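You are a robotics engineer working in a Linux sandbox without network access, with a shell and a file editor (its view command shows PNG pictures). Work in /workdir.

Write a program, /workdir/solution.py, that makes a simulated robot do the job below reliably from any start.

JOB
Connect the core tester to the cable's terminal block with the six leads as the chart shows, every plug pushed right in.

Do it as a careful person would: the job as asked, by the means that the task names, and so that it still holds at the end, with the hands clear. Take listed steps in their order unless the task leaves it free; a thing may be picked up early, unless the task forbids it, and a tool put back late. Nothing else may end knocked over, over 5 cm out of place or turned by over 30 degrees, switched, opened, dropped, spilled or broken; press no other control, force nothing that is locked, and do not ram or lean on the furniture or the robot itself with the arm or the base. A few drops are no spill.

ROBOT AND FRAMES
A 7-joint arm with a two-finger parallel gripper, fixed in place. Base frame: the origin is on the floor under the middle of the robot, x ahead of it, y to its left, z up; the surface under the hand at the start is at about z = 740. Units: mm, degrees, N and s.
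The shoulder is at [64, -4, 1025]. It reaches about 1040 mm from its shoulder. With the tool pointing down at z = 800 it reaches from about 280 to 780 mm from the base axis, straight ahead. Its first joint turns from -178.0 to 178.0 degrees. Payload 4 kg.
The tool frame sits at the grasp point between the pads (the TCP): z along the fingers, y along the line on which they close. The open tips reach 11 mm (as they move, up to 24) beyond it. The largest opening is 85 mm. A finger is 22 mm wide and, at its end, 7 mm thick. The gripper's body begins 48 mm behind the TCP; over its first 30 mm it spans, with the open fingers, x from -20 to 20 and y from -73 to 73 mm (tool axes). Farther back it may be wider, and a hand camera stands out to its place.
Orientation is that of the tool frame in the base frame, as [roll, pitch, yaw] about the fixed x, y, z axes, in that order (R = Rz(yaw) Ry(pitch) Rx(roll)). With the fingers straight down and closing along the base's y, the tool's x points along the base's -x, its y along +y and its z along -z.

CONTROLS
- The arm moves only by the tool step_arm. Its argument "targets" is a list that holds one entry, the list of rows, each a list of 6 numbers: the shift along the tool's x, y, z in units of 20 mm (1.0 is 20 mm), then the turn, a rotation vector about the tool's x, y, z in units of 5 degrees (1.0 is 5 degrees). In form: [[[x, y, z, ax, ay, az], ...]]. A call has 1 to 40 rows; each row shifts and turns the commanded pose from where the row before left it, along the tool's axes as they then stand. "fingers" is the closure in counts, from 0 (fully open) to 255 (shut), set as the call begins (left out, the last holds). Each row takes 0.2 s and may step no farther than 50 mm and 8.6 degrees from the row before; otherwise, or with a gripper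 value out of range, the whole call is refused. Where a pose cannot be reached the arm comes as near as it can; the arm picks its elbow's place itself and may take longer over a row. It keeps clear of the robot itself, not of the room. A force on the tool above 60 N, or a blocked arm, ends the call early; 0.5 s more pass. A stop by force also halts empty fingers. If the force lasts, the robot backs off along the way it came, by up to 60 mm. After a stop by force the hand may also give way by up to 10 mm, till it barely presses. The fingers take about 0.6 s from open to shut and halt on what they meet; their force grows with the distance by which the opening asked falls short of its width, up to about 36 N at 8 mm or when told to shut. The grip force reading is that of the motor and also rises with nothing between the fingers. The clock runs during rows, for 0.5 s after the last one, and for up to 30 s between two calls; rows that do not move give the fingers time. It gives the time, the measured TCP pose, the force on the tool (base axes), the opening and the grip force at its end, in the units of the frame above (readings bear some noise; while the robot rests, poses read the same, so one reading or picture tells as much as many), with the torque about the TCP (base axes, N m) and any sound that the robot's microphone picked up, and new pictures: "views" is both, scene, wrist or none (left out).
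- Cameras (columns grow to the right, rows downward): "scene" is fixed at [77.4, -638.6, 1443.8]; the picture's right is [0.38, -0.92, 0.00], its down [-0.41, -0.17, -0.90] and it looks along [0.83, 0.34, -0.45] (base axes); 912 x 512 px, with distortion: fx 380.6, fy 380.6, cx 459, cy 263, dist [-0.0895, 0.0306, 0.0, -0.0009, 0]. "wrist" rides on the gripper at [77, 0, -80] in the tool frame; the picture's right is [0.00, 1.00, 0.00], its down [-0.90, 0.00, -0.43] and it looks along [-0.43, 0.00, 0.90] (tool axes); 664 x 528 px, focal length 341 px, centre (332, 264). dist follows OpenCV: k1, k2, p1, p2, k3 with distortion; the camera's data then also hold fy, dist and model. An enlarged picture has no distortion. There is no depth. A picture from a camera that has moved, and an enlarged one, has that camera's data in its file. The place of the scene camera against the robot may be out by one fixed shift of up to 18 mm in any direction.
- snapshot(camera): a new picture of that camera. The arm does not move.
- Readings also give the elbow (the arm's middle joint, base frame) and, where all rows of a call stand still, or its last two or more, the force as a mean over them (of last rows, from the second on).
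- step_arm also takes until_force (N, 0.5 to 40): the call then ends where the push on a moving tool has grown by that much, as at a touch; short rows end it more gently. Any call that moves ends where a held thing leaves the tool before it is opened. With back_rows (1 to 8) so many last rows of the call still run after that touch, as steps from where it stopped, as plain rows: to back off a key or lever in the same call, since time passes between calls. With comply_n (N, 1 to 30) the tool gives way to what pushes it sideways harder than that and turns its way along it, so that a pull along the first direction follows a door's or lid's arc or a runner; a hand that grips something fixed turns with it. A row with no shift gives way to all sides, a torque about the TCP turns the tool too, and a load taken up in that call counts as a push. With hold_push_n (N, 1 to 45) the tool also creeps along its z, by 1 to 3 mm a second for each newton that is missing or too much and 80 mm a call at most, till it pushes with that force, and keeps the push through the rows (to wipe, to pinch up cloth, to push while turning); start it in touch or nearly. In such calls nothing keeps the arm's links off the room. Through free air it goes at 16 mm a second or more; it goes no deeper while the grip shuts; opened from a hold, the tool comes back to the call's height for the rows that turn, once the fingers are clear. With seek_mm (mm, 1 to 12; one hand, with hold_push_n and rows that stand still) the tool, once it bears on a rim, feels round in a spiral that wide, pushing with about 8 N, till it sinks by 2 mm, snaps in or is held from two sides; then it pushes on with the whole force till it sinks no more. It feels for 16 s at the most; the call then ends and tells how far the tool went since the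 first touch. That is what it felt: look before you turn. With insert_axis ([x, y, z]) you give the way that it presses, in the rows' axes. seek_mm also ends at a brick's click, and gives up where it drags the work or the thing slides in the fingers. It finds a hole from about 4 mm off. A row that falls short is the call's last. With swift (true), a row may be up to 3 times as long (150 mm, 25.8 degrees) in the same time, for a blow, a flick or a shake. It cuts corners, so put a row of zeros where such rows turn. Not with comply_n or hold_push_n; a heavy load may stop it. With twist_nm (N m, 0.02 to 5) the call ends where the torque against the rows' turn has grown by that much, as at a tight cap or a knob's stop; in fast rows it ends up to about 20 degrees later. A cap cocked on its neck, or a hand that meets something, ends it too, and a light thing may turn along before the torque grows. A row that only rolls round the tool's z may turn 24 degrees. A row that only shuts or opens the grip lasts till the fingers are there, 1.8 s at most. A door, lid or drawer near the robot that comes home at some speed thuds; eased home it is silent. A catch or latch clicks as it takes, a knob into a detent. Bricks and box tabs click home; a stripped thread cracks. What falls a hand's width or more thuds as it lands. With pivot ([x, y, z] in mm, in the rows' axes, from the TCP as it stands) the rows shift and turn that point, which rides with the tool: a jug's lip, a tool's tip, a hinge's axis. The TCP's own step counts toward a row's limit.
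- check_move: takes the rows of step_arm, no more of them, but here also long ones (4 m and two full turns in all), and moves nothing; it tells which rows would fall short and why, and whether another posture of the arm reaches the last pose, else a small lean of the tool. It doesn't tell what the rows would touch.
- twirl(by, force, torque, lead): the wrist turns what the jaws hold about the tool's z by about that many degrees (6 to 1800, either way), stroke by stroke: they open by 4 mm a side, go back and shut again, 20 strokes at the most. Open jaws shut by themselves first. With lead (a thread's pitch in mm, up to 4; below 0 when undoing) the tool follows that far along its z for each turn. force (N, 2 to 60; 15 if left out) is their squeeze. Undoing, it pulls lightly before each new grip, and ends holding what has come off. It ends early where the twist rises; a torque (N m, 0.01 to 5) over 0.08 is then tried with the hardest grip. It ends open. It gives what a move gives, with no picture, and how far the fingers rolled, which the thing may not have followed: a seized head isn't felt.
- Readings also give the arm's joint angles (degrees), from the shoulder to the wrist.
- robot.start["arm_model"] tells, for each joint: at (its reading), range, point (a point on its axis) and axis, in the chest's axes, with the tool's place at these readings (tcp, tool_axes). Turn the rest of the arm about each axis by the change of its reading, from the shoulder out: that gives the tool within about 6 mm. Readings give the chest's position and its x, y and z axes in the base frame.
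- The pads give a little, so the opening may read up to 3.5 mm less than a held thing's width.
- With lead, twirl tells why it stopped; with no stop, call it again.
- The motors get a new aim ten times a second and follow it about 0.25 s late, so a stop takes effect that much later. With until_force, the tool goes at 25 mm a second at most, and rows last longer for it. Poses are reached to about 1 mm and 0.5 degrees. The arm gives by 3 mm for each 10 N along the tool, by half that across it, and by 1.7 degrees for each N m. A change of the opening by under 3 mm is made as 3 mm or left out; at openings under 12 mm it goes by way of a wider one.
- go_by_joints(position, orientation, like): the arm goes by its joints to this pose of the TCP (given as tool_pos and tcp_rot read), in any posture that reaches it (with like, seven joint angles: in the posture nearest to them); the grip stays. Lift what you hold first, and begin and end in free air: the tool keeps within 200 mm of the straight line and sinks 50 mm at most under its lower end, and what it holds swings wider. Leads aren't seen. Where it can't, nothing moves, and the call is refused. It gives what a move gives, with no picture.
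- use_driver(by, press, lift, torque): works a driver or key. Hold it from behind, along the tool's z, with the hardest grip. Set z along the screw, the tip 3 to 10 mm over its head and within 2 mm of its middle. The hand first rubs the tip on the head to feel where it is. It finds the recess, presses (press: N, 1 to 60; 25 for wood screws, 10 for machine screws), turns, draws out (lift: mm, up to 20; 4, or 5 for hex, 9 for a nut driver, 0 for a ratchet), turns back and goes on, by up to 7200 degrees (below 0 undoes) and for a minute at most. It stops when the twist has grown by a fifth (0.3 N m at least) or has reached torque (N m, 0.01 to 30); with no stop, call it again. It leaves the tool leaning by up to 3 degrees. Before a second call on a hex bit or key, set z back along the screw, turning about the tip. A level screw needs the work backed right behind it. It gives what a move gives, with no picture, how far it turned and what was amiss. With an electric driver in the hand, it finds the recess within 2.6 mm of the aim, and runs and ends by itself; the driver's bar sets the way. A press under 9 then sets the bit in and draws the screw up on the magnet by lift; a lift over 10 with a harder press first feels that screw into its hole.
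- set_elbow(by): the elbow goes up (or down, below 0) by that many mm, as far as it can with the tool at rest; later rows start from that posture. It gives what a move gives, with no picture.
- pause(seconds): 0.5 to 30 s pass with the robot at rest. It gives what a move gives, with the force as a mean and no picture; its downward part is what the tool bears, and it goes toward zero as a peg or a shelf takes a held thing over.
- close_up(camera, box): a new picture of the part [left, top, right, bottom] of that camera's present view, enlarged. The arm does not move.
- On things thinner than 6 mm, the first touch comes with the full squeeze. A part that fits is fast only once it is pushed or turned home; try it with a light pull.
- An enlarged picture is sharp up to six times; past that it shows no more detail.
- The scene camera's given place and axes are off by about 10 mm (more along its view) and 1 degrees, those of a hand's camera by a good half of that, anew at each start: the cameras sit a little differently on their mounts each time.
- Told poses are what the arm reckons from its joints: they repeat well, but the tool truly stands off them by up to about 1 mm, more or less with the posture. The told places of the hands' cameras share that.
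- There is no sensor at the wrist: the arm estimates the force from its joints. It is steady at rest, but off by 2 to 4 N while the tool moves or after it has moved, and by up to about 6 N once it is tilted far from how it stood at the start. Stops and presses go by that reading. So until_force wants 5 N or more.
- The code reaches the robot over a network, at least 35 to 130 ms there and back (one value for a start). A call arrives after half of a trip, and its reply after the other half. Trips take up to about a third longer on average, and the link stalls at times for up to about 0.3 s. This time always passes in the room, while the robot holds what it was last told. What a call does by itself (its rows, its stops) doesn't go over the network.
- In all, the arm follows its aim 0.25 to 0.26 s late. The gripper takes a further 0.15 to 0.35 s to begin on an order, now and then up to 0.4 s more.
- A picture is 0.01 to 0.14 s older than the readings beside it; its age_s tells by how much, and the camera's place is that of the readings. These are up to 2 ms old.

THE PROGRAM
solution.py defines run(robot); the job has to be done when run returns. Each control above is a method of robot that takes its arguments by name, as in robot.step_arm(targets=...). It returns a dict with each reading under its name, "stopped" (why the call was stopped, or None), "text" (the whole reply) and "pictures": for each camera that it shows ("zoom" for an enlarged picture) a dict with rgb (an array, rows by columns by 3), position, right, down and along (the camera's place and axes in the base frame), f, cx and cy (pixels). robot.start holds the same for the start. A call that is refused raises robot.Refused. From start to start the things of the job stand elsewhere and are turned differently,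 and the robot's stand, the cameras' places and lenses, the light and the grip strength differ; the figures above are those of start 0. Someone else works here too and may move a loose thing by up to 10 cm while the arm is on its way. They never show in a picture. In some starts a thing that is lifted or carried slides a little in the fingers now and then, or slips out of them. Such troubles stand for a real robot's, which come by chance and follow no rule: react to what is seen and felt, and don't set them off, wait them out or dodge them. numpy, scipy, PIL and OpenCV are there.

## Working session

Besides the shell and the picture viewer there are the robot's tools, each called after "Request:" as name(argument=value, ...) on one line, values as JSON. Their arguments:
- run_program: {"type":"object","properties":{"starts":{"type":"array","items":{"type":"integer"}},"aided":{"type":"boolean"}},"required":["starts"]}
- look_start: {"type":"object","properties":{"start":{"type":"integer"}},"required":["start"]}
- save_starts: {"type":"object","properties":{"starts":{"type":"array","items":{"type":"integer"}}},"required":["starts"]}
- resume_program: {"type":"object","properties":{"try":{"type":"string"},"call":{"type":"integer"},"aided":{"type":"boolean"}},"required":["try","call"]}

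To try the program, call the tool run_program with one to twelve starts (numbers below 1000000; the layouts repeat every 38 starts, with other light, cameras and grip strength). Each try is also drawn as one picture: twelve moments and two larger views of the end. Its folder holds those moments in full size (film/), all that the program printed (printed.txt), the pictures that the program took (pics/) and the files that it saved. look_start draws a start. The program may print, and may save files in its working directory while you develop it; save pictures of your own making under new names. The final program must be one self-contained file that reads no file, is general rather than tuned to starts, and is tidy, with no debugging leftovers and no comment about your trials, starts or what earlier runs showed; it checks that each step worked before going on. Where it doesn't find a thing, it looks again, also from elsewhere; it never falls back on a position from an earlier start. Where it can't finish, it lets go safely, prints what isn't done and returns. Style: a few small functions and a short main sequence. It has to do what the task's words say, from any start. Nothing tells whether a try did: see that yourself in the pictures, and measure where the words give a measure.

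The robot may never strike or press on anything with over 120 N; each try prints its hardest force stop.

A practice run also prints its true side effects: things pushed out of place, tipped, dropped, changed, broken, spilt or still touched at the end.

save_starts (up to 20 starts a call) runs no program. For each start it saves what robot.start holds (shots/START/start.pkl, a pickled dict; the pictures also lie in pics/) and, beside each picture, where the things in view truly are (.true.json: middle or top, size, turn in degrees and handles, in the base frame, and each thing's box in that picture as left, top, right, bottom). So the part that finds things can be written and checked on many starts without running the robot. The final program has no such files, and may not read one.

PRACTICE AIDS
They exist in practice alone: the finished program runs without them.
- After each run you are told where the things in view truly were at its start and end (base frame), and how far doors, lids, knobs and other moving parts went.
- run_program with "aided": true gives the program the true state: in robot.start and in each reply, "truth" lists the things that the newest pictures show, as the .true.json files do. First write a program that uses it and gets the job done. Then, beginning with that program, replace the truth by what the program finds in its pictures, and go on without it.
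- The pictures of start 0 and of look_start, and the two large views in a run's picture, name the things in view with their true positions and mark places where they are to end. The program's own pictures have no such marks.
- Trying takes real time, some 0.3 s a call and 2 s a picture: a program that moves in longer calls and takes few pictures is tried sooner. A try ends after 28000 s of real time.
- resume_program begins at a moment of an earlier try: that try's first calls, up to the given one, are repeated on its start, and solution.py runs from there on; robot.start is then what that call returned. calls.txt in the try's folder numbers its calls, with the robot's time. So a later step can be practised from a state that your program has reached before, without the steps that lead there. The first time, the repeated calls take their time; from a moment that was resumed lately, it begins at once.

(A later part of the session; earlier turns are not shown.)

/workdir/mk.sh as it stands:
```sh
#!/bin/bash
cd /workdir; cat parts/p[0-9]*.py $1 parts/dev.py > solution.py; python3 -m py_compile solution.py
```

```bash
cd /workdir; cat parts/p6_sockets.py parts/p7_main.py parts/dev.py
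```

```text
# ---------------------------------------------------------------- plugging in

CARRY_Z, STAND_OFF = BENCH + 92, 8.0
HOME = PIN_TIP - BODY_FRONT


def carry(hand, bench, goal):
    """Take the held plug to a pose before its socket, keeping low. False where it did not get there."""
    start = hand.pose
    lifts = [raised(start.shifted(-back * ahead(start.heading)), CARRY_Z) for back in (30, 0)]
    lift = next((p for p in lifts if route_is_free(bench, [start, p], 14, 4)), lifts[-1])
    forward, left, _ = bench.frame.local(lift.at)
    near, routes = raised(goal.shifted(-20 * ahead(goal.heading)), CARRY_Z - 10), []
    for lane, tilt in ((-105, 12.0), (-140, 8.0), (-180, 2.0)):
        out = Pose(bench.frame.point(min(forward, lane), left, CARRY_Z - BENCH), lift.heading, tilt)
        before = Pose(bench.frame.point(lane, bench.frame.local(goal.at)[1], CARRY_Z - BENCH), goal.heading, tilt)
        routes += [[lift, out, before, near], [lift, replace(out, heading=goal.heading), before, near]]
    route = next((r for r in routes if route_is_free(bench, r, 14, 4)), routes[0])
    return hand.move(lift, speed=80) and holds_plug(hand) and hand.reach(*route[1:], goal, speed=130) and holds_plug(hand)


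def set_down(hand, bench, hold):
    """Lay the plug on the bench again, if it is still in the fingers."""
    if holds_plug(hand):
        lying = Pose(hand.at * [1, 1, 0] + UP * (BENCH + 28), hand.pose.heading, 12.0)
        back = raised(hand.pose.shifted(-50 * ahead(hand.pose.heading)), CARRY_Z)
        laying = plan_laying(lying, bench, hold.plug_with(lying))
        lying = laying[0] if laying else lying.shifted(-100 * ahead(lying.heading))
        hand.move(back, raised(lying, CARRY_Z), lying.shifted(15 * UP), speed=100)
        hand.move(lying, speed=25, until_force=8)
    expect(bench, hold.plug, hand.at)
    let_go(hand, 24.0)


def sight_hole(view, socket):
    """The socket, set right by where its dark hole shows in the picture; None where it does not."""
    grid = np.arange(-80, 81) / 10
    face = view.sample(socket.point(left=-grid[None], up=-grid[:, None])).min(2)
    radius = np.hypot(*np.meshgrid(grid[40:-40], grid[40:-40]))
    rim, hole = np.exp(-((radius - 2.9) / 0.25) ** 2), np.exp(-((radius - 2.0) / 0.4) ** 2)
    scores = cv2.matchTemplate(np.log(np.float32(face) + 25), np.float32(rim / rim.sum() - hole / hole.sum()), cv2.TM_CCORR)
    down, right = np.array(np.unravel_index(scores.argmax(), scores.shape)) / 10 - 4
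    trace("   hole", round(float(scores.max()), 2), "right", round(right, 1), "down", round(down, 1))
    return Panel(socket.point(left=-right, up=-down), socket.heading) if scores.max() > 0.55 else None


def look_in_hand(hand, hold, socket):
    """An enlarged picture of the held plug before the socket, and the hold as it shows there."""
    guess = hold.plug_with(hand.measured)
    view = hand.look_at(np.array([guess.point(SLEEVE_END - 3), socket.at]))
    image = shading_free(view.rgb)

    def fitted(plug):
        return fit_plug(view, image, plug, [1.5, 0.5, 0.7, 2, 4, 8], flanks=False)

    best = max((fitted(replace(guess, roll=roll)) for roll in (0, 15, 30)), key=lambda plug: plug.fit)
    slid = max((fitted(replace(guess, roll=best.roll).moved([along, 0, 0.12 * abs(pitch), 0, pitch, 0]))
                for along, pitch in product((-7, -3.5, 0, 3.5, 7), (-24, -12, 0, 12, 24))), key=lambda plug: plug.fit)
    trace("   held", ((best.at - guess.at) @ guess.axes).round(1), "p", round(best.pitch - guess.pitch, 1), "fit", round(best.fit, 2), "slid", ((slid.at - guess.at) @ guess.axes).round(1), round(slid.pitch - guess.pitch, 1), round(slid.fit, 2), "SLID" * int(slid.fit > best.fit + 0.06))
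    best = slid if slid.fit > max(best.fit + 0.06, 0.62) else best
    note("held", guess=guess, best=best, socket=socket)
    return view, Hold(best, hand.measured)


def advance(hand, hold, socket, depth, **options):
    """Move the pin's tip along the socket's axis, making up for what the arm stands off it."""
    hand.move(hand.pose.shifted(socket.point(depth) - socket.point(*hold.tip(hand, socket))), **options)


def enter(hand, hold, socket):
    """Aim the pin at the socket and slide it in, again after a miss. The hold, and whether it is in."""
    for _ in range(3):
        view, hold = look_in_hand(hand, hold, socket)
        hole = sight_hole(view, socket) or socket
        if not holds_plug(hand) or abs(hold.plug_with(hold.pose_for(hole, 0)).pitch) > 7:
            break
        hand.move(hold.pose_for(hole, -STAND_OFF + 2), speed=30)
        advance(hand, hold, hole, -4.0, speed=20)
        advance(hand, hold, hole, -1.5, speed=15)
        trace("   at", hold.tip(hand, hole).round(1))
        advance(hand, hold, hole, 8.0, speed=10, until_force=9)
        trace("   in", hold.tip(hand, hole).round(1))
        if hold.tip(hand, hole)[0] > 4.5:
            return hold, holds_plug(hand)
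        view, hold = look_in_hand(hand, hold, hole)
        tip = hold.plug.point(PIN_TIP)
        touch = view.on_plane(view.project(tip), hole.at, ahead(hole.heading))
        if np.linalg.norm(touch - tip) < 5:
            hold = Hold(replace(hold.plug, at=hold.plug.at + touch - tip), hold.pose)
        trace("MISS")
        hand.move(hand.pose.shifted(-(STAND_OFF + 5) * ahead(hole.heading)), speed=30)
        hand.reach(hold.pose_for(hole, -STAND_OFF - 3), speed=30)
    return hold, False


def push_home(hand, hold, socket):
    """Push till the plug has snapped in and goes no deeper, then ease off. Whether it snapped.

    The wrist gives under the load; aiming up and tilting by as much keeps the push straight.
    """
    way, start, idle, snapped = ahead(socket.heading), hand.pose, hand.force, False
    rise, relief, strain = 0.1 + np.tan(np.radians(start.tilt)), np.zeros(3), 0.0
    for step in range(1, 22):
        before, after_snap = hold.tip(hand, socket)[0], snapped
        lead = max(strain, 0) + 2.0 * (strain > 1.5)
        aim = Pose(start.at + 4.0 * step * way + rise * lead * UP + relief, start.heading, start.tilt + 0.12 * lead)
        free = hand.move(aim, speed=14)
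        depth, load, strain = hold.tip(hand, socket)[0], hand.force - idle, (hand.pose.at - hand.at) @ way
        push, side_load = -load @ way, load - (load @ way) * way
        relief += (side_load - np.clip(side_load, -2, 2)) * [0.3, 0.3, 0.12]
        snapped = snapped or "snap" in str(hand.reading.get("heard"))
        trace("   push", round(depth, 1), round(push, 1), (load @ ahead(socket.heading + 90)).round(), load[2].round(), round(hand.measured.tilt - start.tilt, 1))
        if not free or (after_snap and depth - before < 1.3 and push > 12) or depth > HOME + 5.5 or push > 48:
            break
    hand.move(start.shifted(((hand.at - start.at) @ way + 2) * way), speed=40)
    return snapped


def seen_in_socket(view, socket, colour):
    """The plug as it shows in the socket, or None."""
    image, guess = shading_free(view.rgb), Plug(colour, socket.point(-BODY_FRONT), socket.heading)
    fits = [fit_plug(view, image, guess.moved([-out, 0, 0, 0, 0, roll]), [3, 0.7, 0.3, 2, 2, 8], pin=False)
            for out in (0, 3, 6, 10) for roll in (0, 15, 30)]
    best = max(fits, key=lambda plug: plug.fit)
    trace("   seat", socket.local(best.at).round(1), round(best.fit, 2))
    note("seat", best=best, socket=socket)
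    return best if best.fit > 0.6 else None


def stands_out(plug, socket):
    return socket.local(plug.at)[0] < -BODY_FRONT - 1.8


def press_shoulder(hand, bench, plug, socket):
    """Take an entered plug by its sleeve, where it cannot slide through the fingers, and push it home."""
    axes = tool_axes(socket.heading, 15.0)
    pose = Pose(plug.point(SHOULDER_AT - 1.5) - 2.5 * UP - axes @ [-11, 0, finger_reach(8)], socket.heading, 15.0)
    trace("PRESS", plug.colour)
    travel(hand, bench, pose.shifted(45 * UP), 20.0)
    come_down(hand, pose, 20.0)
    push_home(hand, Hold(plug, hand.measured.shifted(1.5 * ahead(socket.heading))), socket)
    let_go(hand, 22.0)


def make_sure(hand, bench, colour, end, snapped=True):
    """Look at a plug from just above and press it again while it is not right in. False where it is gone."""
    socket = bench.socket(colour, end)
    bench.proud.discard((colour, end))
    for presses in range(3):
        view = hand.look_at(socket.point(np.array([-55.0, 0.0])))
        plug = seen_in_socket(view, socket, colour)
        if plug is None and sight_hole(view, socket):
            return False
        if (snapped or presses) and not (plug and stands_out(plug, socket)):
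            return True
        if presses < 2:
            press_shoulder(hand, bench, plug or Plug(colour, socket.point(-BODY_FRONT - 6), socket.heading), socket)
    bench.proud.add((colour, end))
    return True


def end_for(bench, plug):
    """A lead's first plug goes to the farther box only where that will not drag its twin along."""
    ends = sorted(bench.open_ends(plug.colour), key=lambda end: np.linalg.norm(bench.panels[end].at - plug.at))
    twin = twin_of(bench, plug) or plug
    slack = np.linalg.norm(bench.socket(plug.colour, ends[-1]).at - twin.at) < 375 and bench.frame.local(twin.at)[0] < -40
    return ends[-1] if slack else ends[0]


def connect(hand, bench, hold):
    """Carry the held plug to its socket and push it in."""
    colour, end = hold.plug.colour, end_for(bench, hold.plug)
    socket = bench.socket(colour, end)
    trace("connect", colour, end)
    entered = carry(hand, bench, hold.pose_for(socket, -STAND_OFF))
    if entered:
        hold, entered = enter(hand, hold, socket)
    if not entered:
        trace("FAILED", colour, "held")
        set_down(hand, bench, hold)
        return False
    snapped = push_home(hand, hold, socket)
    let_go(hand, 22.0)
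    if not make_sure(hand, bench, colour, end, snapped):
        trace("FAILED", colour, "gone")
        expect(bench, hold.plug, hand.at)
        return False
    bench.plugged.add((colour, end))
    return True


def check_all(hand, bench):
    """Look at every plug once more; one that has come out counts as loose again."""
    for end, panel in enumerate(bench.panels):
        travel(hand, bench, Pose(panel.point(-45, 0, 110), panel.heading, 10.0), 30.0)
        view = hand.look()
        plugs = {colour: seen_in_socket(view, bench.socket(colour, end), colour) for colour in COLOURS}
        for colour, plug in plugs.items():
            socket = bench.socket(colour, end)
            if plug is None or stands_out(plug, socket) or (colour, end) in bench.proud:
                trace("RECHECK", colour, end)
                travel(hand, bench, Pose(socket.point(-35, 0, 60), socket.heading, 15.0), 22.0)
                if not make_sure(hand, bench, colour, end):
                    bench.plugged.remove((colour, end))
    return len(bench.plugged) == 2 * len(CHART)


# ---------------------------------------------------------------- the job

def wire_up(hand, bench):
    """Plug in one end after the other; a plug that the hand cannot take is first towed clear."""
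    for spot in SURVEY_SPOTS:
        inspect(hand, bench, bench.frame.point(*spot))
    for _ in range(60):
        plug = next_plug(hand, bench)
        trace("next", plug.colour, bench.frame.local(plug.at).round(), round(wrap(plug.heading - bench.frame.heading)), "t", hand.reading["time_s"])
        if bench.failures_near(plug) >= 2 or not plan_grasp(bench, plug):
            tow(hand, bench, plug)
        elif (hold := pick_up(hand, bench, plug)) and connect(hand, bench, hold):
            if len(bench.plugged) == 2 * len(CHART) and check_all(hand, bench):
                return
            bench.tries.clear()
            continue
        bench.failures.append((plug.colour, plug.at))
        bench.tries[plug.colour] += 1
    raise GiveUp("too many attempts failed")


def withdraw(hand):
    """Lay down whatever is still held and lift the hand clear."""
    hand.adopt_reading()
    if 0.8 < hand.width < 16:
        hand.move(hand.pose.shifted((BENCH + 30 - hand.at[2]) * UP), speed=25, until_force=8)
        let_go(hand, 24.0)
    hand.move(raised(hand.pose, TRAVEL_Z + 40))
    hand.look(); note("end")


def report(done):
    for colour, (number, terminal) in CHART.items():
        for end, place in enumerate((f"socket {number} of the tester", f"terminal {terminal}")):
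            if (colour, end) not in done:
                print(f"Not done: the {colour} lead is not right in {place}.")


def run(robot):
    hand, bench = Hand(robot), None
    try:
        bench = Bench(*find_panels(hand))
        note('bench', mount=hand.mount, panels=[(p.at, p.heading) for p in bench.panels])
        wire_up(hand, bench)
    except (GiveUp, robot.Refused) as reason:
        print("Stopped:", reason)
    withdraw(hand)
    report(bench.plugged - bench.proud if bench else set())


# ---- development wrapper
import pickle, time as _time
class _Spy:
    def __init__(s, robot):
        s._r=robot; s.start=robot.start; s.Refused=robot.Refused; s.log=[]; s.t0=_time.time(); s.rec('start',{},robot.start)
    def rec(s,name,kw,r):
        d={k:v for k,v in r.items() if k!='pictures'}
        d['pictures']={c:{k:(v if k!='rgb' else cv2.imencode('.jpg',v,[1,97,cv2.IMWRITE_JPEG_SAMPLING_FACTOR,cv2.IMWRITE_JPEG_SAMPLING_FACTOR_444])[1]) for k,v in p.items()} for c,p in r.get('pictures',{}).items()}
        s.log.append((name,kw,d))
        if name=='step_arm':
            odd=[f'{k}: {v}'[:110] for k,v in r.items() if k not in ('stopped','text','time_s','tool_pos','tcp_rot','ft_force','torque','grip_width','grasp_force','joint angles','elbow','chest position','chest axes','truth','pictures','mean force') and 'joints allow' not in k]
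            trace(f"      #{len(s.log)-1} t{r['time_s']} n{len(kw['targets'][0])}",r['tool_pos'],r['tcp_rot'],'F',r['ft_force'],'w',r['grip_width'],'J',[round(j) for j in r['joint angles']],*odd)
    def __getattr__(s,name):
        f=getattr(s._r,name)
        def g(**kw):
            r=f(**kw); s.rec(name,kw,r); return r
        return g
NOTES=[]
_TRACE=open('trace.txt','w') if __name__!='sol' else None
def trace(*a):
    if _TRACE: print(*a,file=_TRACE,flush=True)
def note(tag,**kw): NOTES.append((len(SPY.log)-1,tag,{k:({a:b for a,b in vars(v).items() if a!='sight'} if hasattr(v,'__dataclass_fields__') else v) for k,v in kw.items()}))
_run=run
def run(robot):
    global SPY
    SPY=_Spy(robot)
    try: _run(SPY)
    finally:
        pickle.dump((SPY.log,NOTES),open('log.pkl','wb')); print('real',round(_time.time()-SPY.t0))
```

```bash
cd /workdir; python3 sm.py '016_*'; grep -vE '^\s+#|push|sees' runs/016_start25/trace.txt | cut -c1-160 | head -70
```

```text
25 (L25) n=10 u=-10.1..-9.1 off=2.5 NOTOWw NOTOWw Bw g1 Tg Tg Tg Tw w0 Tg g0 RECHECK RECHECK RECHECK RECHECK
next white [ -27. -220.    7.] -34 t 554.8
no tow for white
next white [ -28. -219.    7.] -35 t 572.5
no tow for white
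next white [ -28. -219.    7.] -36 t 589.6
tow white [ -28. -219.    7.] by [-107. -148.   25.] to [-240. -145.   33.] lands [-161. -216.    2.] BUNDLE
next green [-153. -227.    7.] -44 t 638.2
connect green 1
   held [-0.2 -1.4 -0.5] p -0.9 fit 0.8 slid [-0.2 -1.4 -0.5] -0.7 0.8 
   hole 0.88 right 0.1 down 0.6
   at [-1.4  0.3 -0.2]
   in [ 5.6 -0.1 -0. ]
   seat [-10.2  -0.1  -0. ] 0.83
next green [-208. -271.    7.] -104 t 674.5
tow green [-208. -271.    7.] by [-194. -201.   25.] to [-240. -145.   33.] lands [-255. -215.    2.] 
next green [-273. -246.    7.] -136 t 707.1
tow green [-273. -246.    7.] by [-292. -266.   25.] to [-270. -355.   33.] lands [-252. -334.    2.] 
next green [-211. -275.    7.] -108 t 734.6
tow green [-211. -275.    7.] by [-219. -298.   25.] to [-240. -355.   33.] lands [-253. -334.    2.] 
next white [-213. -263.    7.] -112 t 764.5
tow white [-213. -263.    7.] by [-182. -198.   25.] to [-180. -250.   33.] lands [-151. -315.    2.] 
next white [-144. -300.    7.] -90 t 795.1
connect white 0
   held [ 0.2 -1.1 -0.2] p -1.3 fit 0.77 slid [ 1.1 -1.2 -0.9] -0.8 0.74 
   hole 1.14 right 0.0 down 0.2
   at [-1.1 -0.7  0.2]
   in [ 7.2 -0.1  0.1]
   seat [-10.1   0.    0.1] 0.87
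next green [-211. -267.    7.] -96 t 834.6
tow green [-211. -267.    7.] by [-204. -220.   25.] to [-165. -280.   33.] lands [-152. -326.    2.] 
next green [-168. -278.    7.] -79 t 864.5
connect green 0
   held [ 0.6 -1.5  0.3] p -0.3 fit 0.78 slid [ 0.6 -1.5  0.3] -0.3 0.76 
   hole 1.0 right 0.3 down -0.1
   at [-1.7 -0.2  0. ]
   in [ 6.7 -0.2 -0.7]
   seat [-9.9 -0.2  0.1] 0.87
   seat [-10.2  -0.5   0. ] 0.85
   seat [-15.4  -0.5  -0. ] 0.81
   seat [-10.2   0.    0.2] 0.83
   seat [-10.5  -0.1   0.2] 0.85
   seat [-10.7  -0.4   0.2] 0.8
   seat [-12.1  -0.2   0.1] 0.84
RECHECK yellow 0
   seat [-10.1  -0.3  -0. ] 0.88
RECHECK orange 0
   seat [-10.2   0.2   0.1] 0.88
   seat [-11.4  -0.    0.1] 0.86
   seat [-12.8  -0.    0.1] 0.85
   seat [-10.6  -0.4   0.1] 0.87
   seat [-10.9  -0.1   0.2] 0.9
   seat [-10.5  -0.    0.4] 0.89
   seat [-11.8  -0.3   0.3] 0.9
RECHECK yellow 1
   seat [-10.5  -0.4   0. ] 0.88
RECHECK orange 1
   seat [-10.2   0.    0. ] 0.89
```

View /workdir/runs/016_start25/film.png

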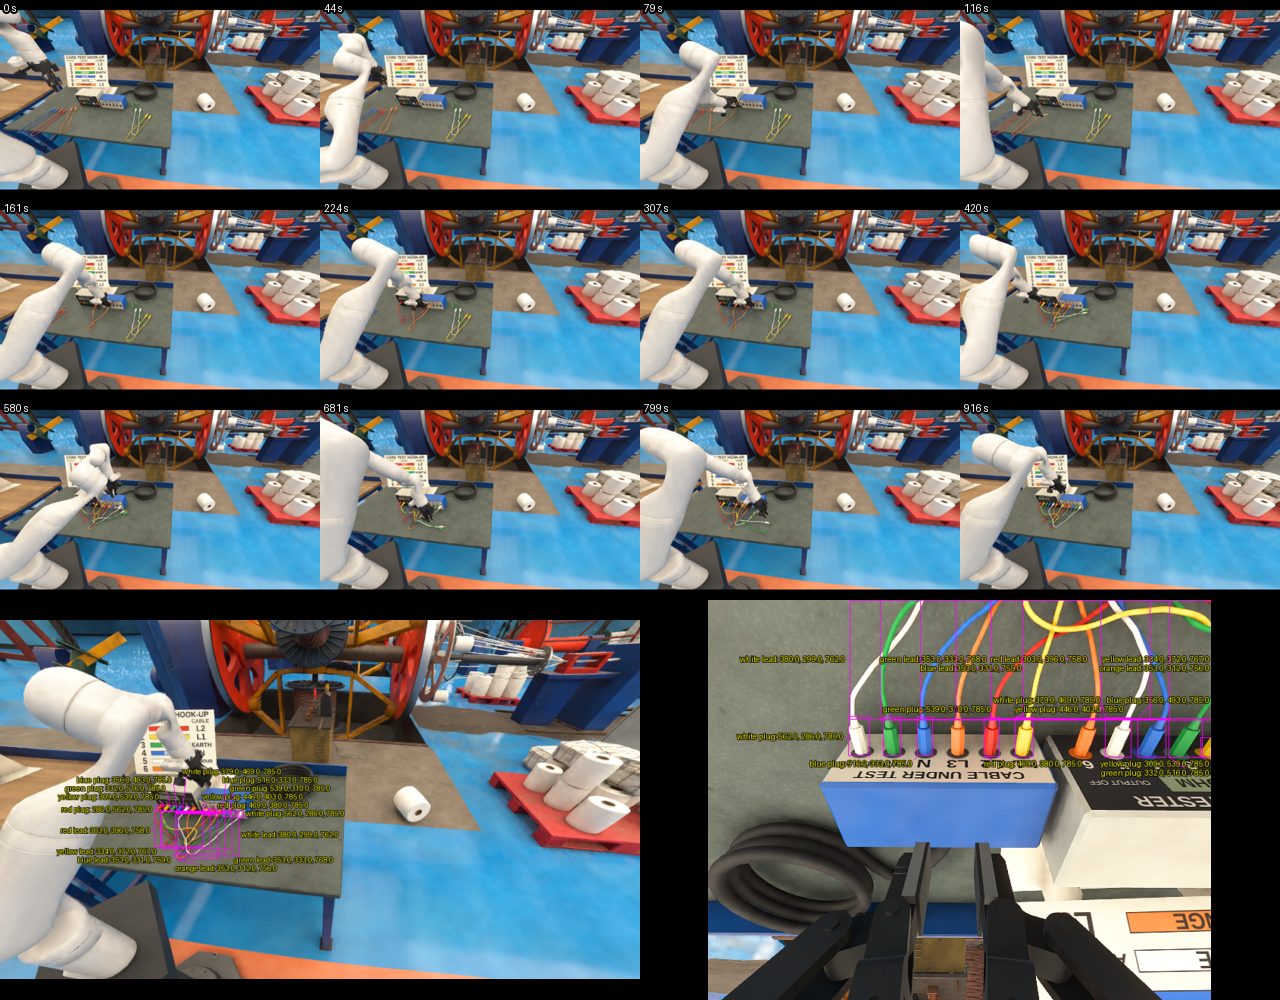

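```bash
cd /workdir; ./mk.sh; tail -5 solution.py | cut -c1-100; grep -c x_res solution.py; grep -c _wire solution.py; cat sm.py
```

```text
    global SPY
    SPY=_Spy(robot)
    try: _run(SPY)
    finally:
        pickle.dump((SPY.log,NOTES),open('log.pkl','wb')); print('real',round(_time.time()-SPY.t0))
0
0
# one line per event of a batch
import sys,re,glob
from vw import *
for d in sorted(glob.glob('/workdir/runs/'+sys.argv[1]),key=lambda d:int(d.split('start')[1])):
    out=[]
    for l in open(d+'/trace.txt'):
        w=l.split()
        if not w: continue
        if w[0]=='next': cur=w[1][0]
        if w[0]=='connect': out.append(w[1][0]+w[2])
        if w[0]=='tow': out.append(('B' if 'BUNDLE' in l else 'T')+w[1][0])
        if w[0]=='no': out.append('NOTOW'+w[3][0])
        if w[0]=='FAILED': out.append('F'+w[1][0]+('h' if w[2]=='held' else ''))
        if w[0] in('MISS','PRESS','RECHECK'): out.append(w[0])
        if w[0]=='refused': out.append('REFUSED')
        if 'SLID' in l: out.append('SLID')
        if 'left the tool' in l: out.append('LOST')
        elif 'out of reach' in l: out.append('OOR'+w[0])
        elif w[0][0]=='#' and 'stopped' in l: out.append('stop'+w[0])
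        if 'heard' in l and 'snap' not in l: out.append('['+l.split('heard: ')[1][:12].strip()+']')
    try:
        log,notes,bench,mount=load(d.split('/')[-1])
        T=[t for t in log[-1][2].get('truth',[]) or [] if 'plug' in t['name']]
        dep=[min((bench.socket(t['name'].split()[0],e).local(np.array(t['centre'])) for e in (0,1)),key=np.linalg.norm) for t in T]
        res=f"n={len(T)} u={min([x[0] for x in dep]):.1f}..{max([x[0] for x in dep]):.1f} off={max([np.hypot(*x[1:]) for x in dep]):.1f}" if T else ''
    except Exception as e: res=repr(e)
    s=int(d.split('start')[1]); print(s,f'(L{s%38})',res,' '.join(out))
```

Request:
run_program(starts=[31,32,33,35,36,37,38,78,79,82,63,66], aided=true)

```text
start 31: the program ran to its end; ended at 664 s after 419 calls; force stops 0; side effects: none; picture: runs/017_start31/film.png
truly, at the start (base frame, mm): red lead middle [461.0, 425.0, 743.0]; red plug middle [607.0, 414.0, 747.0], turned -103.0 degrees; red plug middle [599.0, 377.0, 747.0], turned -102.0 degrees; yellow lead middle [517.0, -342.0, 743.0]; yellow plug middle [633.0, -249.0, 747.0], turned -69.0 degrees; yellow plug middle [647.0, -284.0, 747.0], turned -69.0 degrees; green lead middle [354.0, -213.0, 743.0]; green plug middle [496.0, -172.0, 747.0], turned -81.0 degrees; green plug middle [500.0, -212.0, 747.0], turned -81.0 degrees; blue lead middle [356.0, 423.0, 745.0]; blue plug middle [481.0, 505.0, 746.0], turned -66.0 degrees; blue plug middle [497.0, 463.0, 747.0], turned -67.0 degrees; white lead middle [361.0, -275.0, 743.0]; white plug middle [502.0, -290.0, 747.0], turned -102.0 degrees; white plug middle [505.0, -321.0, 747.0], turned -103.0 degrees; orange lead middle [354.0, 172.0, 743.0]
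truly, at the end (base frame, mm): red lead middle [436.0, 106.0, 775.0]; red plug middle [550.0, 246.0, 785.0], turned -90.0 degrees; red plug middle [550.0, -14.0, 785.0], turned -90.0 degrees; yellow lead middle [425.0, 112.0, 762.0]; yellow plug middle [550.0, 19.0, 785.0], turned -90.0 degrees; yellow plug middle [550.0, 212.0, 785.0], turned -90.0 degrees; green lead middle [444.0, 32.0, 763.0]; green plug middle [550.0, -112.0, 785.0], turned -90.0 degrees; green plug middle [550.0, 179.0, 785.0], turned -90.0 degrees; blue lead middle [450.0, 49.0, 779.0]; blue plug middle [550.0, -79.0, 785.0], turned 90.0 degrees; blue plug middle [550.0, 146.0, 785.0], turned 90.0 degrees; white lead middle [441.0, 14.0, 763.0]; white plug middle [550.0, 113.0, 785.0], turned -90.0 degrees; white plug middle [550.0, -146.0, 785.0], turned -90.0 degrees; orange lead middle [411.0, 20.0, 755.0]
real 1031

start 32: the program ran to its end; ended at 679 s after 452 calls; force stops 0; side effects: none; picture: runs/017_start32/film.png
truly, at the start (base frame, mm): red lead middle [492.0, 276.0, 743.0]; red plug middle [638.0, 294.0, 747.0], turned -90.0 degrees; red plug middle [638.0, 256.0, 747.0], turned -90.0 degrees; yellow lead middle [506.0, -327.0, 743.0]; yellow plug middle [654.0, -317.0, 747.0], turned -94.0 degrees; yellow plug middle [650.0, -355.0, 747.0], turned -94.0 degrees; green lead middle [315.0, -280.0, 743.0]; green plug middle [441.0, -204.0, 747.0], turned -62.0 degrees; green plug middle [448.0, -223.0, 747.0], turned -65.0 degrees; blue lead middle [307.0, 391.0, 742.0]; blue plug middle [447.0, 436.0, 747.0], turned -80.0 degrees; blue plug middle [454.0, 399.0, 747.0], turned -80.0 degrees; white lead middle [412.0, -306.0, 743.0]; white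 plug middle [561.0, -288.0, 747.0], turned -87.0 degrees; white plug middle [554.0, -318.0, 747.0], turned -88.0 degrees; orange lead middle [322.0, 206.0, 743.0]
truly, at the end (base frame, mm): red lead middle [432.0, 70.0, 773.0]; red plug middle [550.0, 195.0, 785.0], turned 90.0 degrees; red plug middle [550.0, -64.0, 785.0], turned 90.0 degrees; yellow lead middle [426.0, 64.0, 763.0]; yellow plug middle [550.0, -31.0, 785.0], turned -90.0 degrees; yellow plug middle [550.0, 162.0, 785.0], turned -90.0 degrees; green lead middle [428.0, -17.0, 762.0]; green plug middle [550.0, 129.0, 785.0], turned -90.0 degrees; green plug middle [550.0, -163.0, 785.0], turned -90.0 degrees; blue lead middle [432.0, -17.0, 766.0]; blue plug middle [550.0, -130.0, 785.0], turned -90.0 degrees; blue plug middle [550.0, 96.0, 785.0], turned -90.0 degrees; white lead middle [446.0, -69.0, 764.0]; white plug middle [550.0, -196.0, 785.0], turned -90.0 degrees; white plug middle [550.0, 63.0, 785.0], turned -90.0 degrees; orange lead middle [419.0, -31.0, 757.0]
real 946

start 33: the program ran to its end; ended at 594 s after 392 calls; force stops 0; side effects: none; picture: runs/017_start33/film.png
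truly, at the start (base frame, mm): red lead middle [71.0, 596.0, 743.0]; red plug middle [209.0, 648.0, 747.0], turned -76.0 degrees; red plug middle [218.0, 611.0, 747.0], turned -76.0 degrees; yellow lead middle [725.0, 201.0, 743.0]; yellow plug middle [805.0, 319.0, 747.0], turned -74.0 degrees; yellow plug middle [815.0, 283.0, 747.0], turned -74.0 degrees; green lead middle [516.0, 213.0, 743.0]; green plug middle [627.0, 309.0, 747.0], turned -56.0 degrees; green plug middle [648.0, 278.0, 747.0], turned -56.0 degrees; blue lead middle [145.0, 709.0, 743.0]; blue plug middle [273.0, 782.0, 747.0], turned -68.0 degrees; blue plug middle [287.0, 747.0, 747.0], turned -68.0 degrees; white lead middle [572.0, 109.0, 743.0]; white plug middle [673.0, 216.0, 747.0], turned -50.0 degrees; white plug middle [697.0, 187.0, 747.0], turned -50.0 degrees; orange lead middle [190.0, 551.0, 743.0]
truly, at the end (base frame, mm): red lead middle [410.0, 435.0, 770.0]; red plug middle [392.0, 598.0, 785.0], turned -45.0 degrees; red plug middle [575.0, 415.0, 785.0], turned -45.0 degrees; yellow lead middle [409.0, 426.0, 767.0]; yellow plug middle [415.0, 575.0, 785.0], turned -45.0 degrees; yellow plug middle [552.0, 438.0, 785.0], turned -45.0 degrees; green lead middle [455.0, 367.0, 758.0]; green plug middle [439.0, 551.0, 785.0], turned -45.0 degrees; green plug middle [645.0, 345.0, 785.0], turned -45.0 degrees; blue lead middle [458.0, 365.0, 763.0]; blue plug middle [622.0, 368.0, 785.0], turned -45.0 degrees; blue plug middle [462.0, 528.0, 785.0], turned -45.0 degrees; white lead middle [500.0, 337.0, 761.0]; white plug middle [668.0, 322.0, 785.0], turned -45.0 degrees; white plug middle [485.0, 505.0, 785.0], turned -45.0 degrees; orange lead middle [457.0, 346.0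, 761.0]
real 798

start 35: the program ran to its end; ended at 564 s after 371 calls; force stops 0; side effects: none; picture: runs/017_start35/film.png
truly, at the start (base frame, mm): red lead middle [364.0, 537.0, 742.0]; red plug middle [509.0, 513.0, 747.0], turned -107.0 degrees; red plug middle [498.0, 477.0, 747.0], turned -107.0 degrees; yellow lead middle [525.0, -260.0, 743.0]; yellow plug middle [672.0, -246.0, 747.0], turned -92.0 degrees; yellow plug middle [670.0, -284.0, 747.0], turned -92.0 degrees; green lead middle [410.0, -42.0, 743.0]; green plug middle [553.0, -76.0, 747.0], turned -111.0 degrees; green plug middle [539.0, -111.0, 747.0], turned -111.0 degrees; blue lead middle [409.0, 605.0, 743.0]; blue plug middle [556.0, 614.0, 747.0], turned -94.0 degrees; blue plug middle [553.0, 576.0, 747.0], turned -94.0 degrees; white lead middle [485.0, -131.0, 743.0]; white plug middle [630.0, -152.0, 747.0], turned -106.0 degrees; white plug middle [620.0, -189.0, 747.0], turned -106.0 degrees; orange lead middle [411.0, 291.0, 743.0]
truly, at the end (base frame, mm): red lead middle [493.0, 215.0, 763.0]; red plug middle [600.0, 86.0, 785.0], turned -90.0 degrees; red plug middle [600.0, 345.0, 785.0], turned -90.0 degrees; yellow lead middle [476.0, 216.0, 764.0]; yellow plug middle [600.0, 119.0, 785.0], turned -90.0 degrees; yellow plug middle [600.0, 312.0, 785.0], turned -90.0 degrees; green lead middle [501.0, 131.0, 764.0]; green plug middle [600.0, -13.0, 785.0], turned -90.0 degrees; green plug middle [600.0, 279.0, 785.0], turned -90.0 degrees; blue lead middle [482.0, 134.0, 764.0]; blue plug middle [600.0, 21.0, 785.0], turned -90.0 degrees; blue plug middle [600.0, 246.0, 785.0], turned -90.0 degrees; white lead middle [491.0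, 83.0, 763.0]; white plug middle [600.0, -46.0, 785.0], turned -90.0 degrees; white plug middle [600.0, 213.0, 785.0], turned -90.0 degrees; orange lead middle [461.0, 120.0, 756.0]
real 761

start 36: the program ran to its end; ended at 544 s after 367 calls; force stops 0; side effects: none; picture: runs/017_start36/film.png
truly, at the start (base frame, mm): red lead middle [389.0, 375.0, 743.0]; red plug middle [531.0, 411.0, 747.0], turned -83.0 degrees; red plug middle [536.0, 373.0, 747.0], turned -83.0 degrees; yellow lead middle [543.0, -452.0, 743.0]; yellow plug middle [660.0, -363.0, 747.0], turned -60.0 degrees; yellow plug middle [679.0, -396.0, 747.0], turned -60.0 degrees; green lead middle [358.0, -153.0, 743.0]; green plug middle [497.0, -103.0, 747.0], turned -78.0 degrees; green plug middle [505.0, -141.0, 747.0], turned -78.0 degrees; blue lead middle [454.0, 562.0, 743.0]; blue plug middle [595.0, 520.0, 747.0], turned -114.0 degrees; blue plug middle [580.0, 485.0, 747.0], turned -114.0 degrees; white lead middle [464.0, -231.0, 743.0]; white plug middle [608.0, -258.0, 747.0], turned -108.0 degrees; white plug middle [596.0, -294.0, 747.0], turned -108.0 degrees; orange lead middle [349.0, 260.0, 743.0]
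truly, at the end (base frame, mm): red lead middle [442.0, 115.0, 763.0]; red plug middle [550.0, -14.0, 785.0], turned -90.0 degrees; red plug middle [550.0, 245.0, 785.0], turned -90.0 degrees; yellow lead middle [426.0, 114.0, 764.0]; yellow plug middle [550.0, 19.0, 785.0], turned -90.0 degrees; yellow plug middle [550.0, 212.0, 785.0], turned -90.0 degrees; green lead middle [429.0, 33.0, 760.0]; green plug middle [550.0, 179.0, 785.0], turned -90.0 degrees; green plug middle [550.0, -113.0, 785.0], turned -90.0 degrees; blue lead middle [430.0, 35.0, 766.0]; blue plug middle [550.0, -80.0, 785.0], turned -90.0 degrees; blue plug middle [550.0, 146.0, 785.0], turned -90.0 degrees; white lead middle [440.0, -17.0, 764.0]; white plug middle [550.0, -146.0, 785.0], turned -90.0 degrees; white plug middle [550.0, 113.0, 785.0], turned -90.0 degrees; orange lead middle [410.0, 14.0, 759.0]
real 722

start 37: the program ran to its end; ended at 604 s after 390 calls; force stops 0; side effects: none; picture: runs/017_start37/film.png
truly, at the start (base frame, mm): red lead middle [218.0, 589.0, 745.0]; red plug middle [306.0, 704.0, 747.0], turned -40.0 degrees; red plug middle [335.0, 680.0, 747.0], turned -40.0 degrees; yellow lead middle [640.0, -15.0, 744.0]; yellow plug middle [744.0, 89.0, 747.0], turned -49.0 degrees; yellow plug middle [760.0, 65.0, 746.0], turned -51.0 degrees; green lead middle [485.0, 23.0, 743.0]; green plug middle [488.0, 170.0, 747.0], turned -9.0 degrees; green plug middle [526.0, 164.0, 747.0], turned -9.0 degrees; blue lead middle [124.0, 659.0, 743.0]; blue plug middle [219.0, 772.0, 747.0], turned -47.0 degrees; blue plug middle [244.0, 744.0, 747.0], turned -47.0 degrees; white lead middle [611.0, -31.0, 745.0]; white plug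 middle [645.0, 115.0, 746.0], turned -19.0 degrees; white plug middle [667.0, 100.0, 746.0], turned -16.0 degrees; orange lead middle [210.0, 482.0, 743.0]
truly, at the end (base frame, mm): red lead middle [345.0, 359.0, 770.0]; red plug middle [321.0, 527.0, 785.0], turned 135.0 degrees; red plug middle [504.0, 344.0, 785.0], turned 135.0 degrees; yellow lead middle [356.0, 323.0, 765.0]; yellow plug middle [481.0, 368.0, 785.0], turned -45.0 degrees; yellow plug middle [345.0, 504.0, 785.0], turned -45.0 degrees; green lead middle [414.0, 316.0, 768.0]; green plug middle [368.0, 480.0, 785.0], turned -45.0 degrees; green plug middle [574.0, 274.0, 785.0], turned -45.0 degrees; blue lead middle [370.0, 297.0, 773.0]; blue plug middle [551.0, 298.0, 785.0], turned -45.0 degrees; blue plug middle [391.0, 457.0, 785.0], turned -45.0 degrees; white lead middle [430.0, 270.0, 763.0]; white plug middle [598.0, 251.0, 785.0], turned -45.0 degrees; white plug middle [415.0, 434.0, 785.0], turned -45.0 degrees; orange lead middle [383.0, 292.0, 761.0]
real 939

start 38: the program ran to its end; ended at 743 s after 459 calls; force stops 0; side effects: none; picture: runs/017_start38/film.png
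truly, at the start (base frame, mm): red lead middle [553.0, 605.0, 743.0]; red plug middle [701.0, 625.0, 747.0], turned -89.0 degrees; red plug middle [697.0, 587.0, 747.0], turned -91.0 degrees; yellow lead middle [589.0, -86.0, 743.0]; yellow plug middle [702.0, -17.0, 747.0], turned -121.0 degrees; yellow plug middle [683.0, -50.0, 747.0], turned -121.0 degrees; green lead middle [381.0, 88.0, 743.0]; green plug middle [525.0, 60.0, 747.0], turned -108.0 degrees; green plug middle [513.0, 24.0, 747.0], turned -108.0 degrees; blue lead middle [473.0, 701.0, 743.0]; blue plug middle [620.0, 706.0, 747.0], turned -96.0 degrees; blue plug middle [616.0, 668.0, 747.0], turned -96.0 degrees; white lead middle [451.0, -39.0, 743.0]; white plug middle [596.0, -18.0, 747.0], turned -89.0 degrees; white plug middle [597.0, -56.0, 747.0], turned -89.0 degrees; orange lead middle [416.0, 601.0, 743.0]
truly, at the end (base frame, mm): red lead middle [495.0, 314.0, 769.0]; red plug middle [600.0, 186.0, 785.0], turned -90.0 degrees; red plug middle [600.0, 445.0, 785.0], turned -90.0 degrees; yellow lead middle [488.0, 303.0, 761.0]; yellow plug middle [600.0, 219.0, 785.0], turned -90.0 degrees; yellow plug middle [600.0, 412.0, 785.0], turned -90.0 degrees; green lead middle [481.0, 232.0, 760.0]; green plug middle [600.0, 379.0, 785.0], turned -90.0 degrees; green plug middle [600.0, 87.0, 785.0], turned -90.0 degrees; blue lead middle [474.0, 244.0, 768.0]; blue plug middle [600.0, 120.0, 785.0], turned -90.0 degrees; blue plug middle [600.0, 346.0, 785.0], turned -90.0 degrees; white lead middle [495.0, 184.0, 763.0]; white plug middle [600.0, 54.0, 785.0], turned -90.0 degrees; white plug middle [600.0, 313.0, 785.0], turned -90.0 degrees; orange lead middle [467.0, 219.0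, 762.0]
real 968

start 78: the program ran to its end; ended at 589 s after 397 calls; force stops 0; side effects: none; picture: runs/017_start78/film.png
truly, at the start (base frame, mm): red lead middle [486.0, 325.0, 743.0]; red plug middle [632.0, 341.0, 747.0], turned -91.0 degrees; red plug middle [632.0, 303.0, 747.0], turned -91.0 degrees; yellow lead middle [514.0, -468.0, 743.0]; yellow plug middle [636.0, -386.0, 747.0], turned -64.0 degrees; yellow plug middle [653.0, -420.0, 747.0], turned -64.0 degrees; green lead middle [364.0, -169.0, 743.0]; green plug middle [511.0, -177.0, 747.0], turned -100.0 degrees; green plug middle [504.0, -214.0, 747.0], turned -100.0 degrees; blue lead middle [374.0, 506.0, 743.0]; blue plug middle [518.0, 479.0, 747.0], turned -108.0 degrees; blue plug middle [506.0, 443.0, 747.0], turned -108.0 degrees; white lead middle [328.0, -319.0, 743.0]; white plug middle [471.0, -283.0, 747.0], turned -83.0 degrees; white plug middle [475.0, -321.0, 747.0], turned -83.0 degrees; orange lead middle [276.0, 206.0, 740.0]
truly, at the end (base frame, mm): red lead middle [423.0, 119.0, 765.0]; red plug middle [550.0, 245.0, 785.0], turned -90.0 degrees; red plug middle [550.0, -14.0, 785.0], turned -90.0 degrees; yellow lead middle [424.0, 114.0, 765.0]; yellow plug middle [550.0, 19.0, 785.0], turned -90.0 degrees; yellow plug middle [550.0, 212.0, 785.0], turned -90.0 degrees; green lead middle [438.0, 27.0, 767.0]; green plug middle [550.0, -113.0, 785.0], turned -90.0 degrees; green plug middle [550.0, 179.0, 785.0], turned -90.0 degrees; blue lead middle [431.0, 37.0, 771.0]; blue plug middle [550.0, -80.0, 785.0], turned -90.0 degrees; blue plug middle [550.0, 146.0, 785.0], turned -90.0 degrees; white lead middle [443.0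, -16.0, 763.0]; white plug middle [550.0, -146.0, 785.0], turned -90.0 degrees; white plug middle [550.0, 113.0, 785.0], turned -90.0 degrees; orange lead middle [413.0, 36.0, 757.0]
real 809

start 79: the program ran to its end; ended at 646 s after 414 calls; force stops 0; side effects: none; picture: runs/017_start79/film.png
truly, at the start (base frame, mm): red lead middle [131.0, 646.0, 743.0]; red plug middle [248.0, 735.0, 747.0], turned -60.0 degrees; red plug middle [267.0, 702.0, 747.0], turned -60.0 degrees; yellow lead middle [595.0, 210.0, 743.0]; yellow plug middle [735.0, 269.0, 747.0], turned -77.0 degrees; yellow plug middle [734.0, 231.0, 747.0], turned -62.0 degrees; green lead middle [428.0, 139.0, 743.0]; green plug middle [496.0, 275.0, 747.0], turned -31.0 degrees; green plug middle [553.0, 219.0, 747.0], turned -48.0 degrees; blue lead middle [-46.0, 634.0, 743.0]; blue plug middle [66.0, 729.0, 747.0], turned -57.0 degrees; blue plug middle [87.0, 698.0, 747.0], turned -57.0 degrees; white lead middle [494.0, 189.0, 754.0]; white plug middle [613.0, 271.0, 746.0], turned 118.0 degrees; white plug middle [633.0, 236.0, 746.0], turned 110.0 degrees; orange lead middle [74.0, 496.0, 743.0]
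truly, at the end (base frame, mm): red lead middle [301.0, 395.0, 761.0]; red plug middle [469.0, 379.0, 785.0], turned -45.0 degrees; red plug middle [286.0, 562.0, 785.0], turned -45.0 degrees; yellow lead middle [291.0, 383.0, 763.0]; yellow plug middle [446.0, 403.0, 785.0], turned -45.0 degrees; yellow plug middle [309.0, 539.0, 785.0], turned -45.0 degrees; green lead middle [374.0, 336.0, 769.0]; green plug middle [539.0, 309.0, 785.0], turned -45.0 degrees; green plug middle [333.0, 516.0, 785.0], turned -45.0 degrees; blue lead middle [356.0, 330.0, 766.0]; blue plug middle [516.0, 333.0, 785.0], turned -45.0 degrees; blue plug middle [356.0, 492.0, 785.0], turned -45.0 degrees; white lead middle [369.0, 312.0, 765.0]; white plug middle [562.0, 286.0, 785.0], turned 134.0 degrees; white plug middle [379.0, 469.0, 785.0], turned 135.0 degrees; orange lead middle [353.0, 310.0, 757.0]
real 1010

start 82: the program ran to its end; ended at 567 s after 378 calls; force stops 0; side effects: none; picture: runs/017_start82/film.png
truly, at the start (base frame, mm): red lead middle [86.0, 593.0, 743.0]; red plug middle [181.0, 705.0, 747.0], turned -47.0 degrees; red plug middle [207.0, 677.0, 747.0], turned -47.0 degrees; yellow lead middle [678.0, -6.0, 743.0]; yellow plug middle [745.0, 125.0, 747.0], turned -35.0 degrees; yellow plug middle [776.0, 104.0, 747.0], turned -35.0 degrees; green lead middle [498.0, 138.0, 743.0]; green plug middle [498.0, 285.0, 747.0], turned -8.0 degrees; green plug middle [536.0, 280.0, 747.0], turned -8.0 degrees; blue lead middle [105.0, 733.0, 743.0]; blue plug middle [238.0, 795.0, 747.0], turned -73.0 degrees; blue plug middle [250.0, 759.0, 747.0], turned -73.0 degrees; white lead middle [600.0, 198.0, 743.0]; white plug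 middle [674.0, 325.0, 747.0], turned -38.0 degrees; white plug middle [704.0, 301.0, 747.0], turned -38.0 degrees; orange lead middle [262.0, 399.0, 743.0]
truly, at the end (base frame, mm): red lead middle [337.0, 429.0, 762.0]; red plug middle [504.0, 415.0, 785.0], turned -45.0 degrees; red plug middle [321.0, 598.0, 785.0], turned -45.0 degrees; yellow lead middle [326.0, 416.0, 763.0]; yellow plug middle [481.0, 438.0, 785.0], turned -45.0 degrees; yellow plug middle [344.0, 575.0, 785.0], turned -45.0 degrees; green lead middle [387.0, 363.0, 758.0]; green plug middle [368.0, 551.0, 785.0], turned -45.0 degrees; green plug middle [574.0, 345.0, 785.0], turned -45.0 degrees; blue lead middle [386.0, 366.0, 764.0]; blue plug middle [551.0, 368.0, 785.0], turned -45.0 degrees; blue plug middle [391.0, 528.0, 785.0], turned -45.0 degrees; white lead middle [430.0, 336.0, 769.0]; white plug middle [414.0, 505.0, 785.0], turned 135.0 degrees; white plug middle [598.0, 322.0, 785.0], turned 135.0 degrees; orange lead middle [391.0, 340.0, 760.0]
real 773

start 63: the program ran to its end; ended at 784 s after 457 calls; force stops 0; side effects: none; picture: runs/017_start63/film.png
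truly, at the start (base frame, mm): red lead middle [9.0, 515.0, 743.0]; red plug middle [112.0, 620.0, 747.0], turned -52.0 degrees; red plug middle [136.0, 590.0, 747.0], turned -52.0 degrees; yellow lead middle [574.0, 18.0, 744.0]; yellow plug middle [702.0, 87.0, 747.0], turned -68.0 degrees; yellow plug middle [715.0, 59.0, 747.0], turned -62.0 degrees; green lead middle [652.0, 141.0, 743.0]; green plug middle [670.0, 285.0, 747.0], turned -14.0 degrees; green plug middle [710.0, 278.0, 747.0], turned -15.0 degrees; blue lead middle [-58.0, 599.0, 743.0]; blue plug middle [56.0, 692.0, 747.0], turned -58.0 degrees; blue plug middle [76.0, 660.0, 747.0], turned -58.0 degrees; white lead middle [595.0, 77.0, 744.0]; white plug middle [667.0, 206.0, 747.0], turned -39.0 degrees; white plug middle [697.0, 182.0, 747.0], turned -37.0 degrees; orange lead middle [148.0, 446.0, 743.0]
truly, at the end (base frame, mm): red lead middle [304.0, 396.0, 759.0]; red plug middle [469.0, 379.0, 785.0], turned -45.0 degrees; red plug middle [286.0, 562.0, 785.0], turned -45.0 degrees; yellow lead middle [373.0, 362.0, 770.0]; yellow plug middle [446.0, 403.0, 785.0], turned -45.0 degrees; yellow plug middle [309.0, 539.0, 785.0], turned -45.0 degrees; green lead middle [383.0, 337.0, 779.0]; green plug middle [333.0, 516.0, 785.0], turned 135.0 degrees; green plug middle [539.0, 309.0, 785.0], turned 135.0 degrees; blue lead middle [352.0, 333.0, 759.0]; blue plug middle [516.0, 333.0, 785.0], turned -45.0 degrees; blue plug middle [356.0, 492.0, 785.0], turned -45.0 degrees; white lead middle [373.0, 335.0, 782.0]; white plug middle [379.0, 469.0, 785.0], turned 134.0 degrees; white plug middle [562.0, 286.0, 785.0], turned -45.0 degrees; orange lead middle [356.0, 310.0, 755.0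]
real 1296

start 66: the program ran to its end; ended at 642 s after 411 calls; force stops 0; side effects: none; picture: runs/017_start66/film.png
truly, at the start (base frame, mm): red lead middle [501.0, 340.0, 743.0]; red plug middle [647.0, 357.0, 747.0], turned -90.0 degrees; red plug middle [647.0, 319.0, 747.0], turned -90.0 degrees; yellow lead middle [295.0, -420.0, 742.0]; yellow plug middle [442.0, -423.0, 747.0], turned -98.0 degrees; yellow plug middle [436.0, -461.0, 747.0], turned -98.0 degrees; green lead middle [549.0, -233.0, 743.0]; green plug middle [696.0, -256.0, 747.0], turned -122.0 degrees; green plug middle [676.0, -288.0, 747.0], turned -122.0 degrees; blue lead middle [526.0, 477.0, 743.0]; blue plug middle [672.0, 485.0, 747.0], turned -94.0 degrees; blue plug middle [670.0, 447.0, 747.0], turned -94.0 degrees; white lead middle [473.0, -384.0, 743.0]; white plug middle [617.0, -355.0, 747.0], turned -86.0 degrees; white plug middle [619.0, -393.0, 747.0], turned -86.0 degrees; orange lead middle [361.0, 314.0, 743.0]
truly, at the end (base frame, mm): red lead middle [442.0, 66.0, 760.0]; red plug middle [550.0, -63.0, 785.0], turned -90.0 degrees; red plug middle [550.0, 195.0, 785.0], turned -90.0 degrees; yellow lead middle [428.0, 67.0, 762.0]; yellow plug middle [550.0, -31.0, 785.0], turned -90.0 degrees; yellow plug middle [550.0, 162.0, 785.0], turned -90.0 degrees; green lead middle [444.0, -10.0, 767.0]; green plug middle [550.0, 129.0, 785.0], turned 90.0 degrees; green plug middle [550.0, -163.0, 785.0], turned 90.0 degrees; blue lead middle [430.0, -15.0, 766.0]; blue plug middle [550.0, -130.0, 785.0], turned -90.0 degrees; blue plug middle [550.0, 96.0, 785.0], turned -90.0 degrees; white lead middle [445.0, -66.0, 761.0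]; white plug middle [550.0, -196.0, 785.0], turned -90.0 degrees; white plug middle [550.0, 63.0, 785.0], turned -90.0 degrees; orange lead middle [411.0, -33.0, 756.0]
real 861
```

```bash
cd /workdir; python3 sm.py '017_*'; cat runs/017_*/printed.txt | sort | uniq -c | grep -v real
```

```text
31 (L31) n=10 u=-12.0..-10.6 off=0.7 o1 o0 g1 g0 w0 w1 stop#182 MISS y1 y0 Tb Tb b0 Tb Tb b1 stop#339 MISS r1 r0
32 (L32) n=10 u=-9.3..-9.0 off=0.4 o0 To o1 Tg g0 g1 w1 Tw w0 SLID stop#220 SLID MISS stop#228 MISS stop#236 MISS Fwh w0 b0 b1 Tr y1 y0 r0 r1 RECHECK RECHECK
33 (L33) n=10 u=-10.9..-10.3 off=1.1 g0 g1 w1 Tw w0 o0 o1 r0 LOST Frh b0 b1 Ty y1 y0 r0 r1 RECHECK RECHECK
35 (L35) n=10 u=-10.4..-10.3 off=1.3 o1 o0 g1 Tg g0 r0 r1 w1 w0 b0 b1 y1 y0 RECHECK
36 (L36) n=10 u=-10.5..-10.1 off=0.2 g0 g1 o1 o0 r0 r1 w1 w0 b0 b1 LOST Fbh b1 y1 y0 RECHECK
37 (L37) n=10 u=-10.3..-7.9 off=1.5 g0 g1 w1 w0 To o0 To o1 y1 y0 Tr r0 r1 b0 b1
38 (L0) n=10 u=-9.8..-9.6 off=0.5 g0 g1 w1 Tw w0 To o0 o1 Ty y1 y0 Tr r0 Tr r1 Bb b0 b1 RECHECK
63 (L25) n=10 u=-10.1..-8.8 off=0.5 o0 o1 r0 r1 b0 b1 y1 y0 Bw Tw Tw w1 SLID Fx Tw Tw Tg Tg LOST g1 w0 g0 RECHECK RECHECK
66 (L28) n=10 u=-10.0..-9.8 off=0.7 o1 o0 r0 LOST [thud stopped] Frh r0 r1 LOST [thud stopped] Frh r1 stop#148 MISS w1 w0 y1 y0 Tg Tg g1 g0 b0 b1
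78 (L2) n=10 u=-10.4..-9.9 off=0.6 o1 o0 g1 g0 LOST Fgh g0 w1 w0 b0 b1 Tr r0 r1 y1 y0 RECHECK
79 (L3) n=10 u=-11.1..-9.3 off=0.5 o0 o1 stop#74 r0 r1 Tw Tw g1 Tg g0 b0 b1 w0 Tw w1 stop#335 MISS y1 y0 RECHECK
82 (L6) n=10 u=-10.8..-10.1 off=0.7 g0 g1 To o1 o0 r0 r1 b0 b1 y1 y0 Tw w1 w0 RECHECK
```

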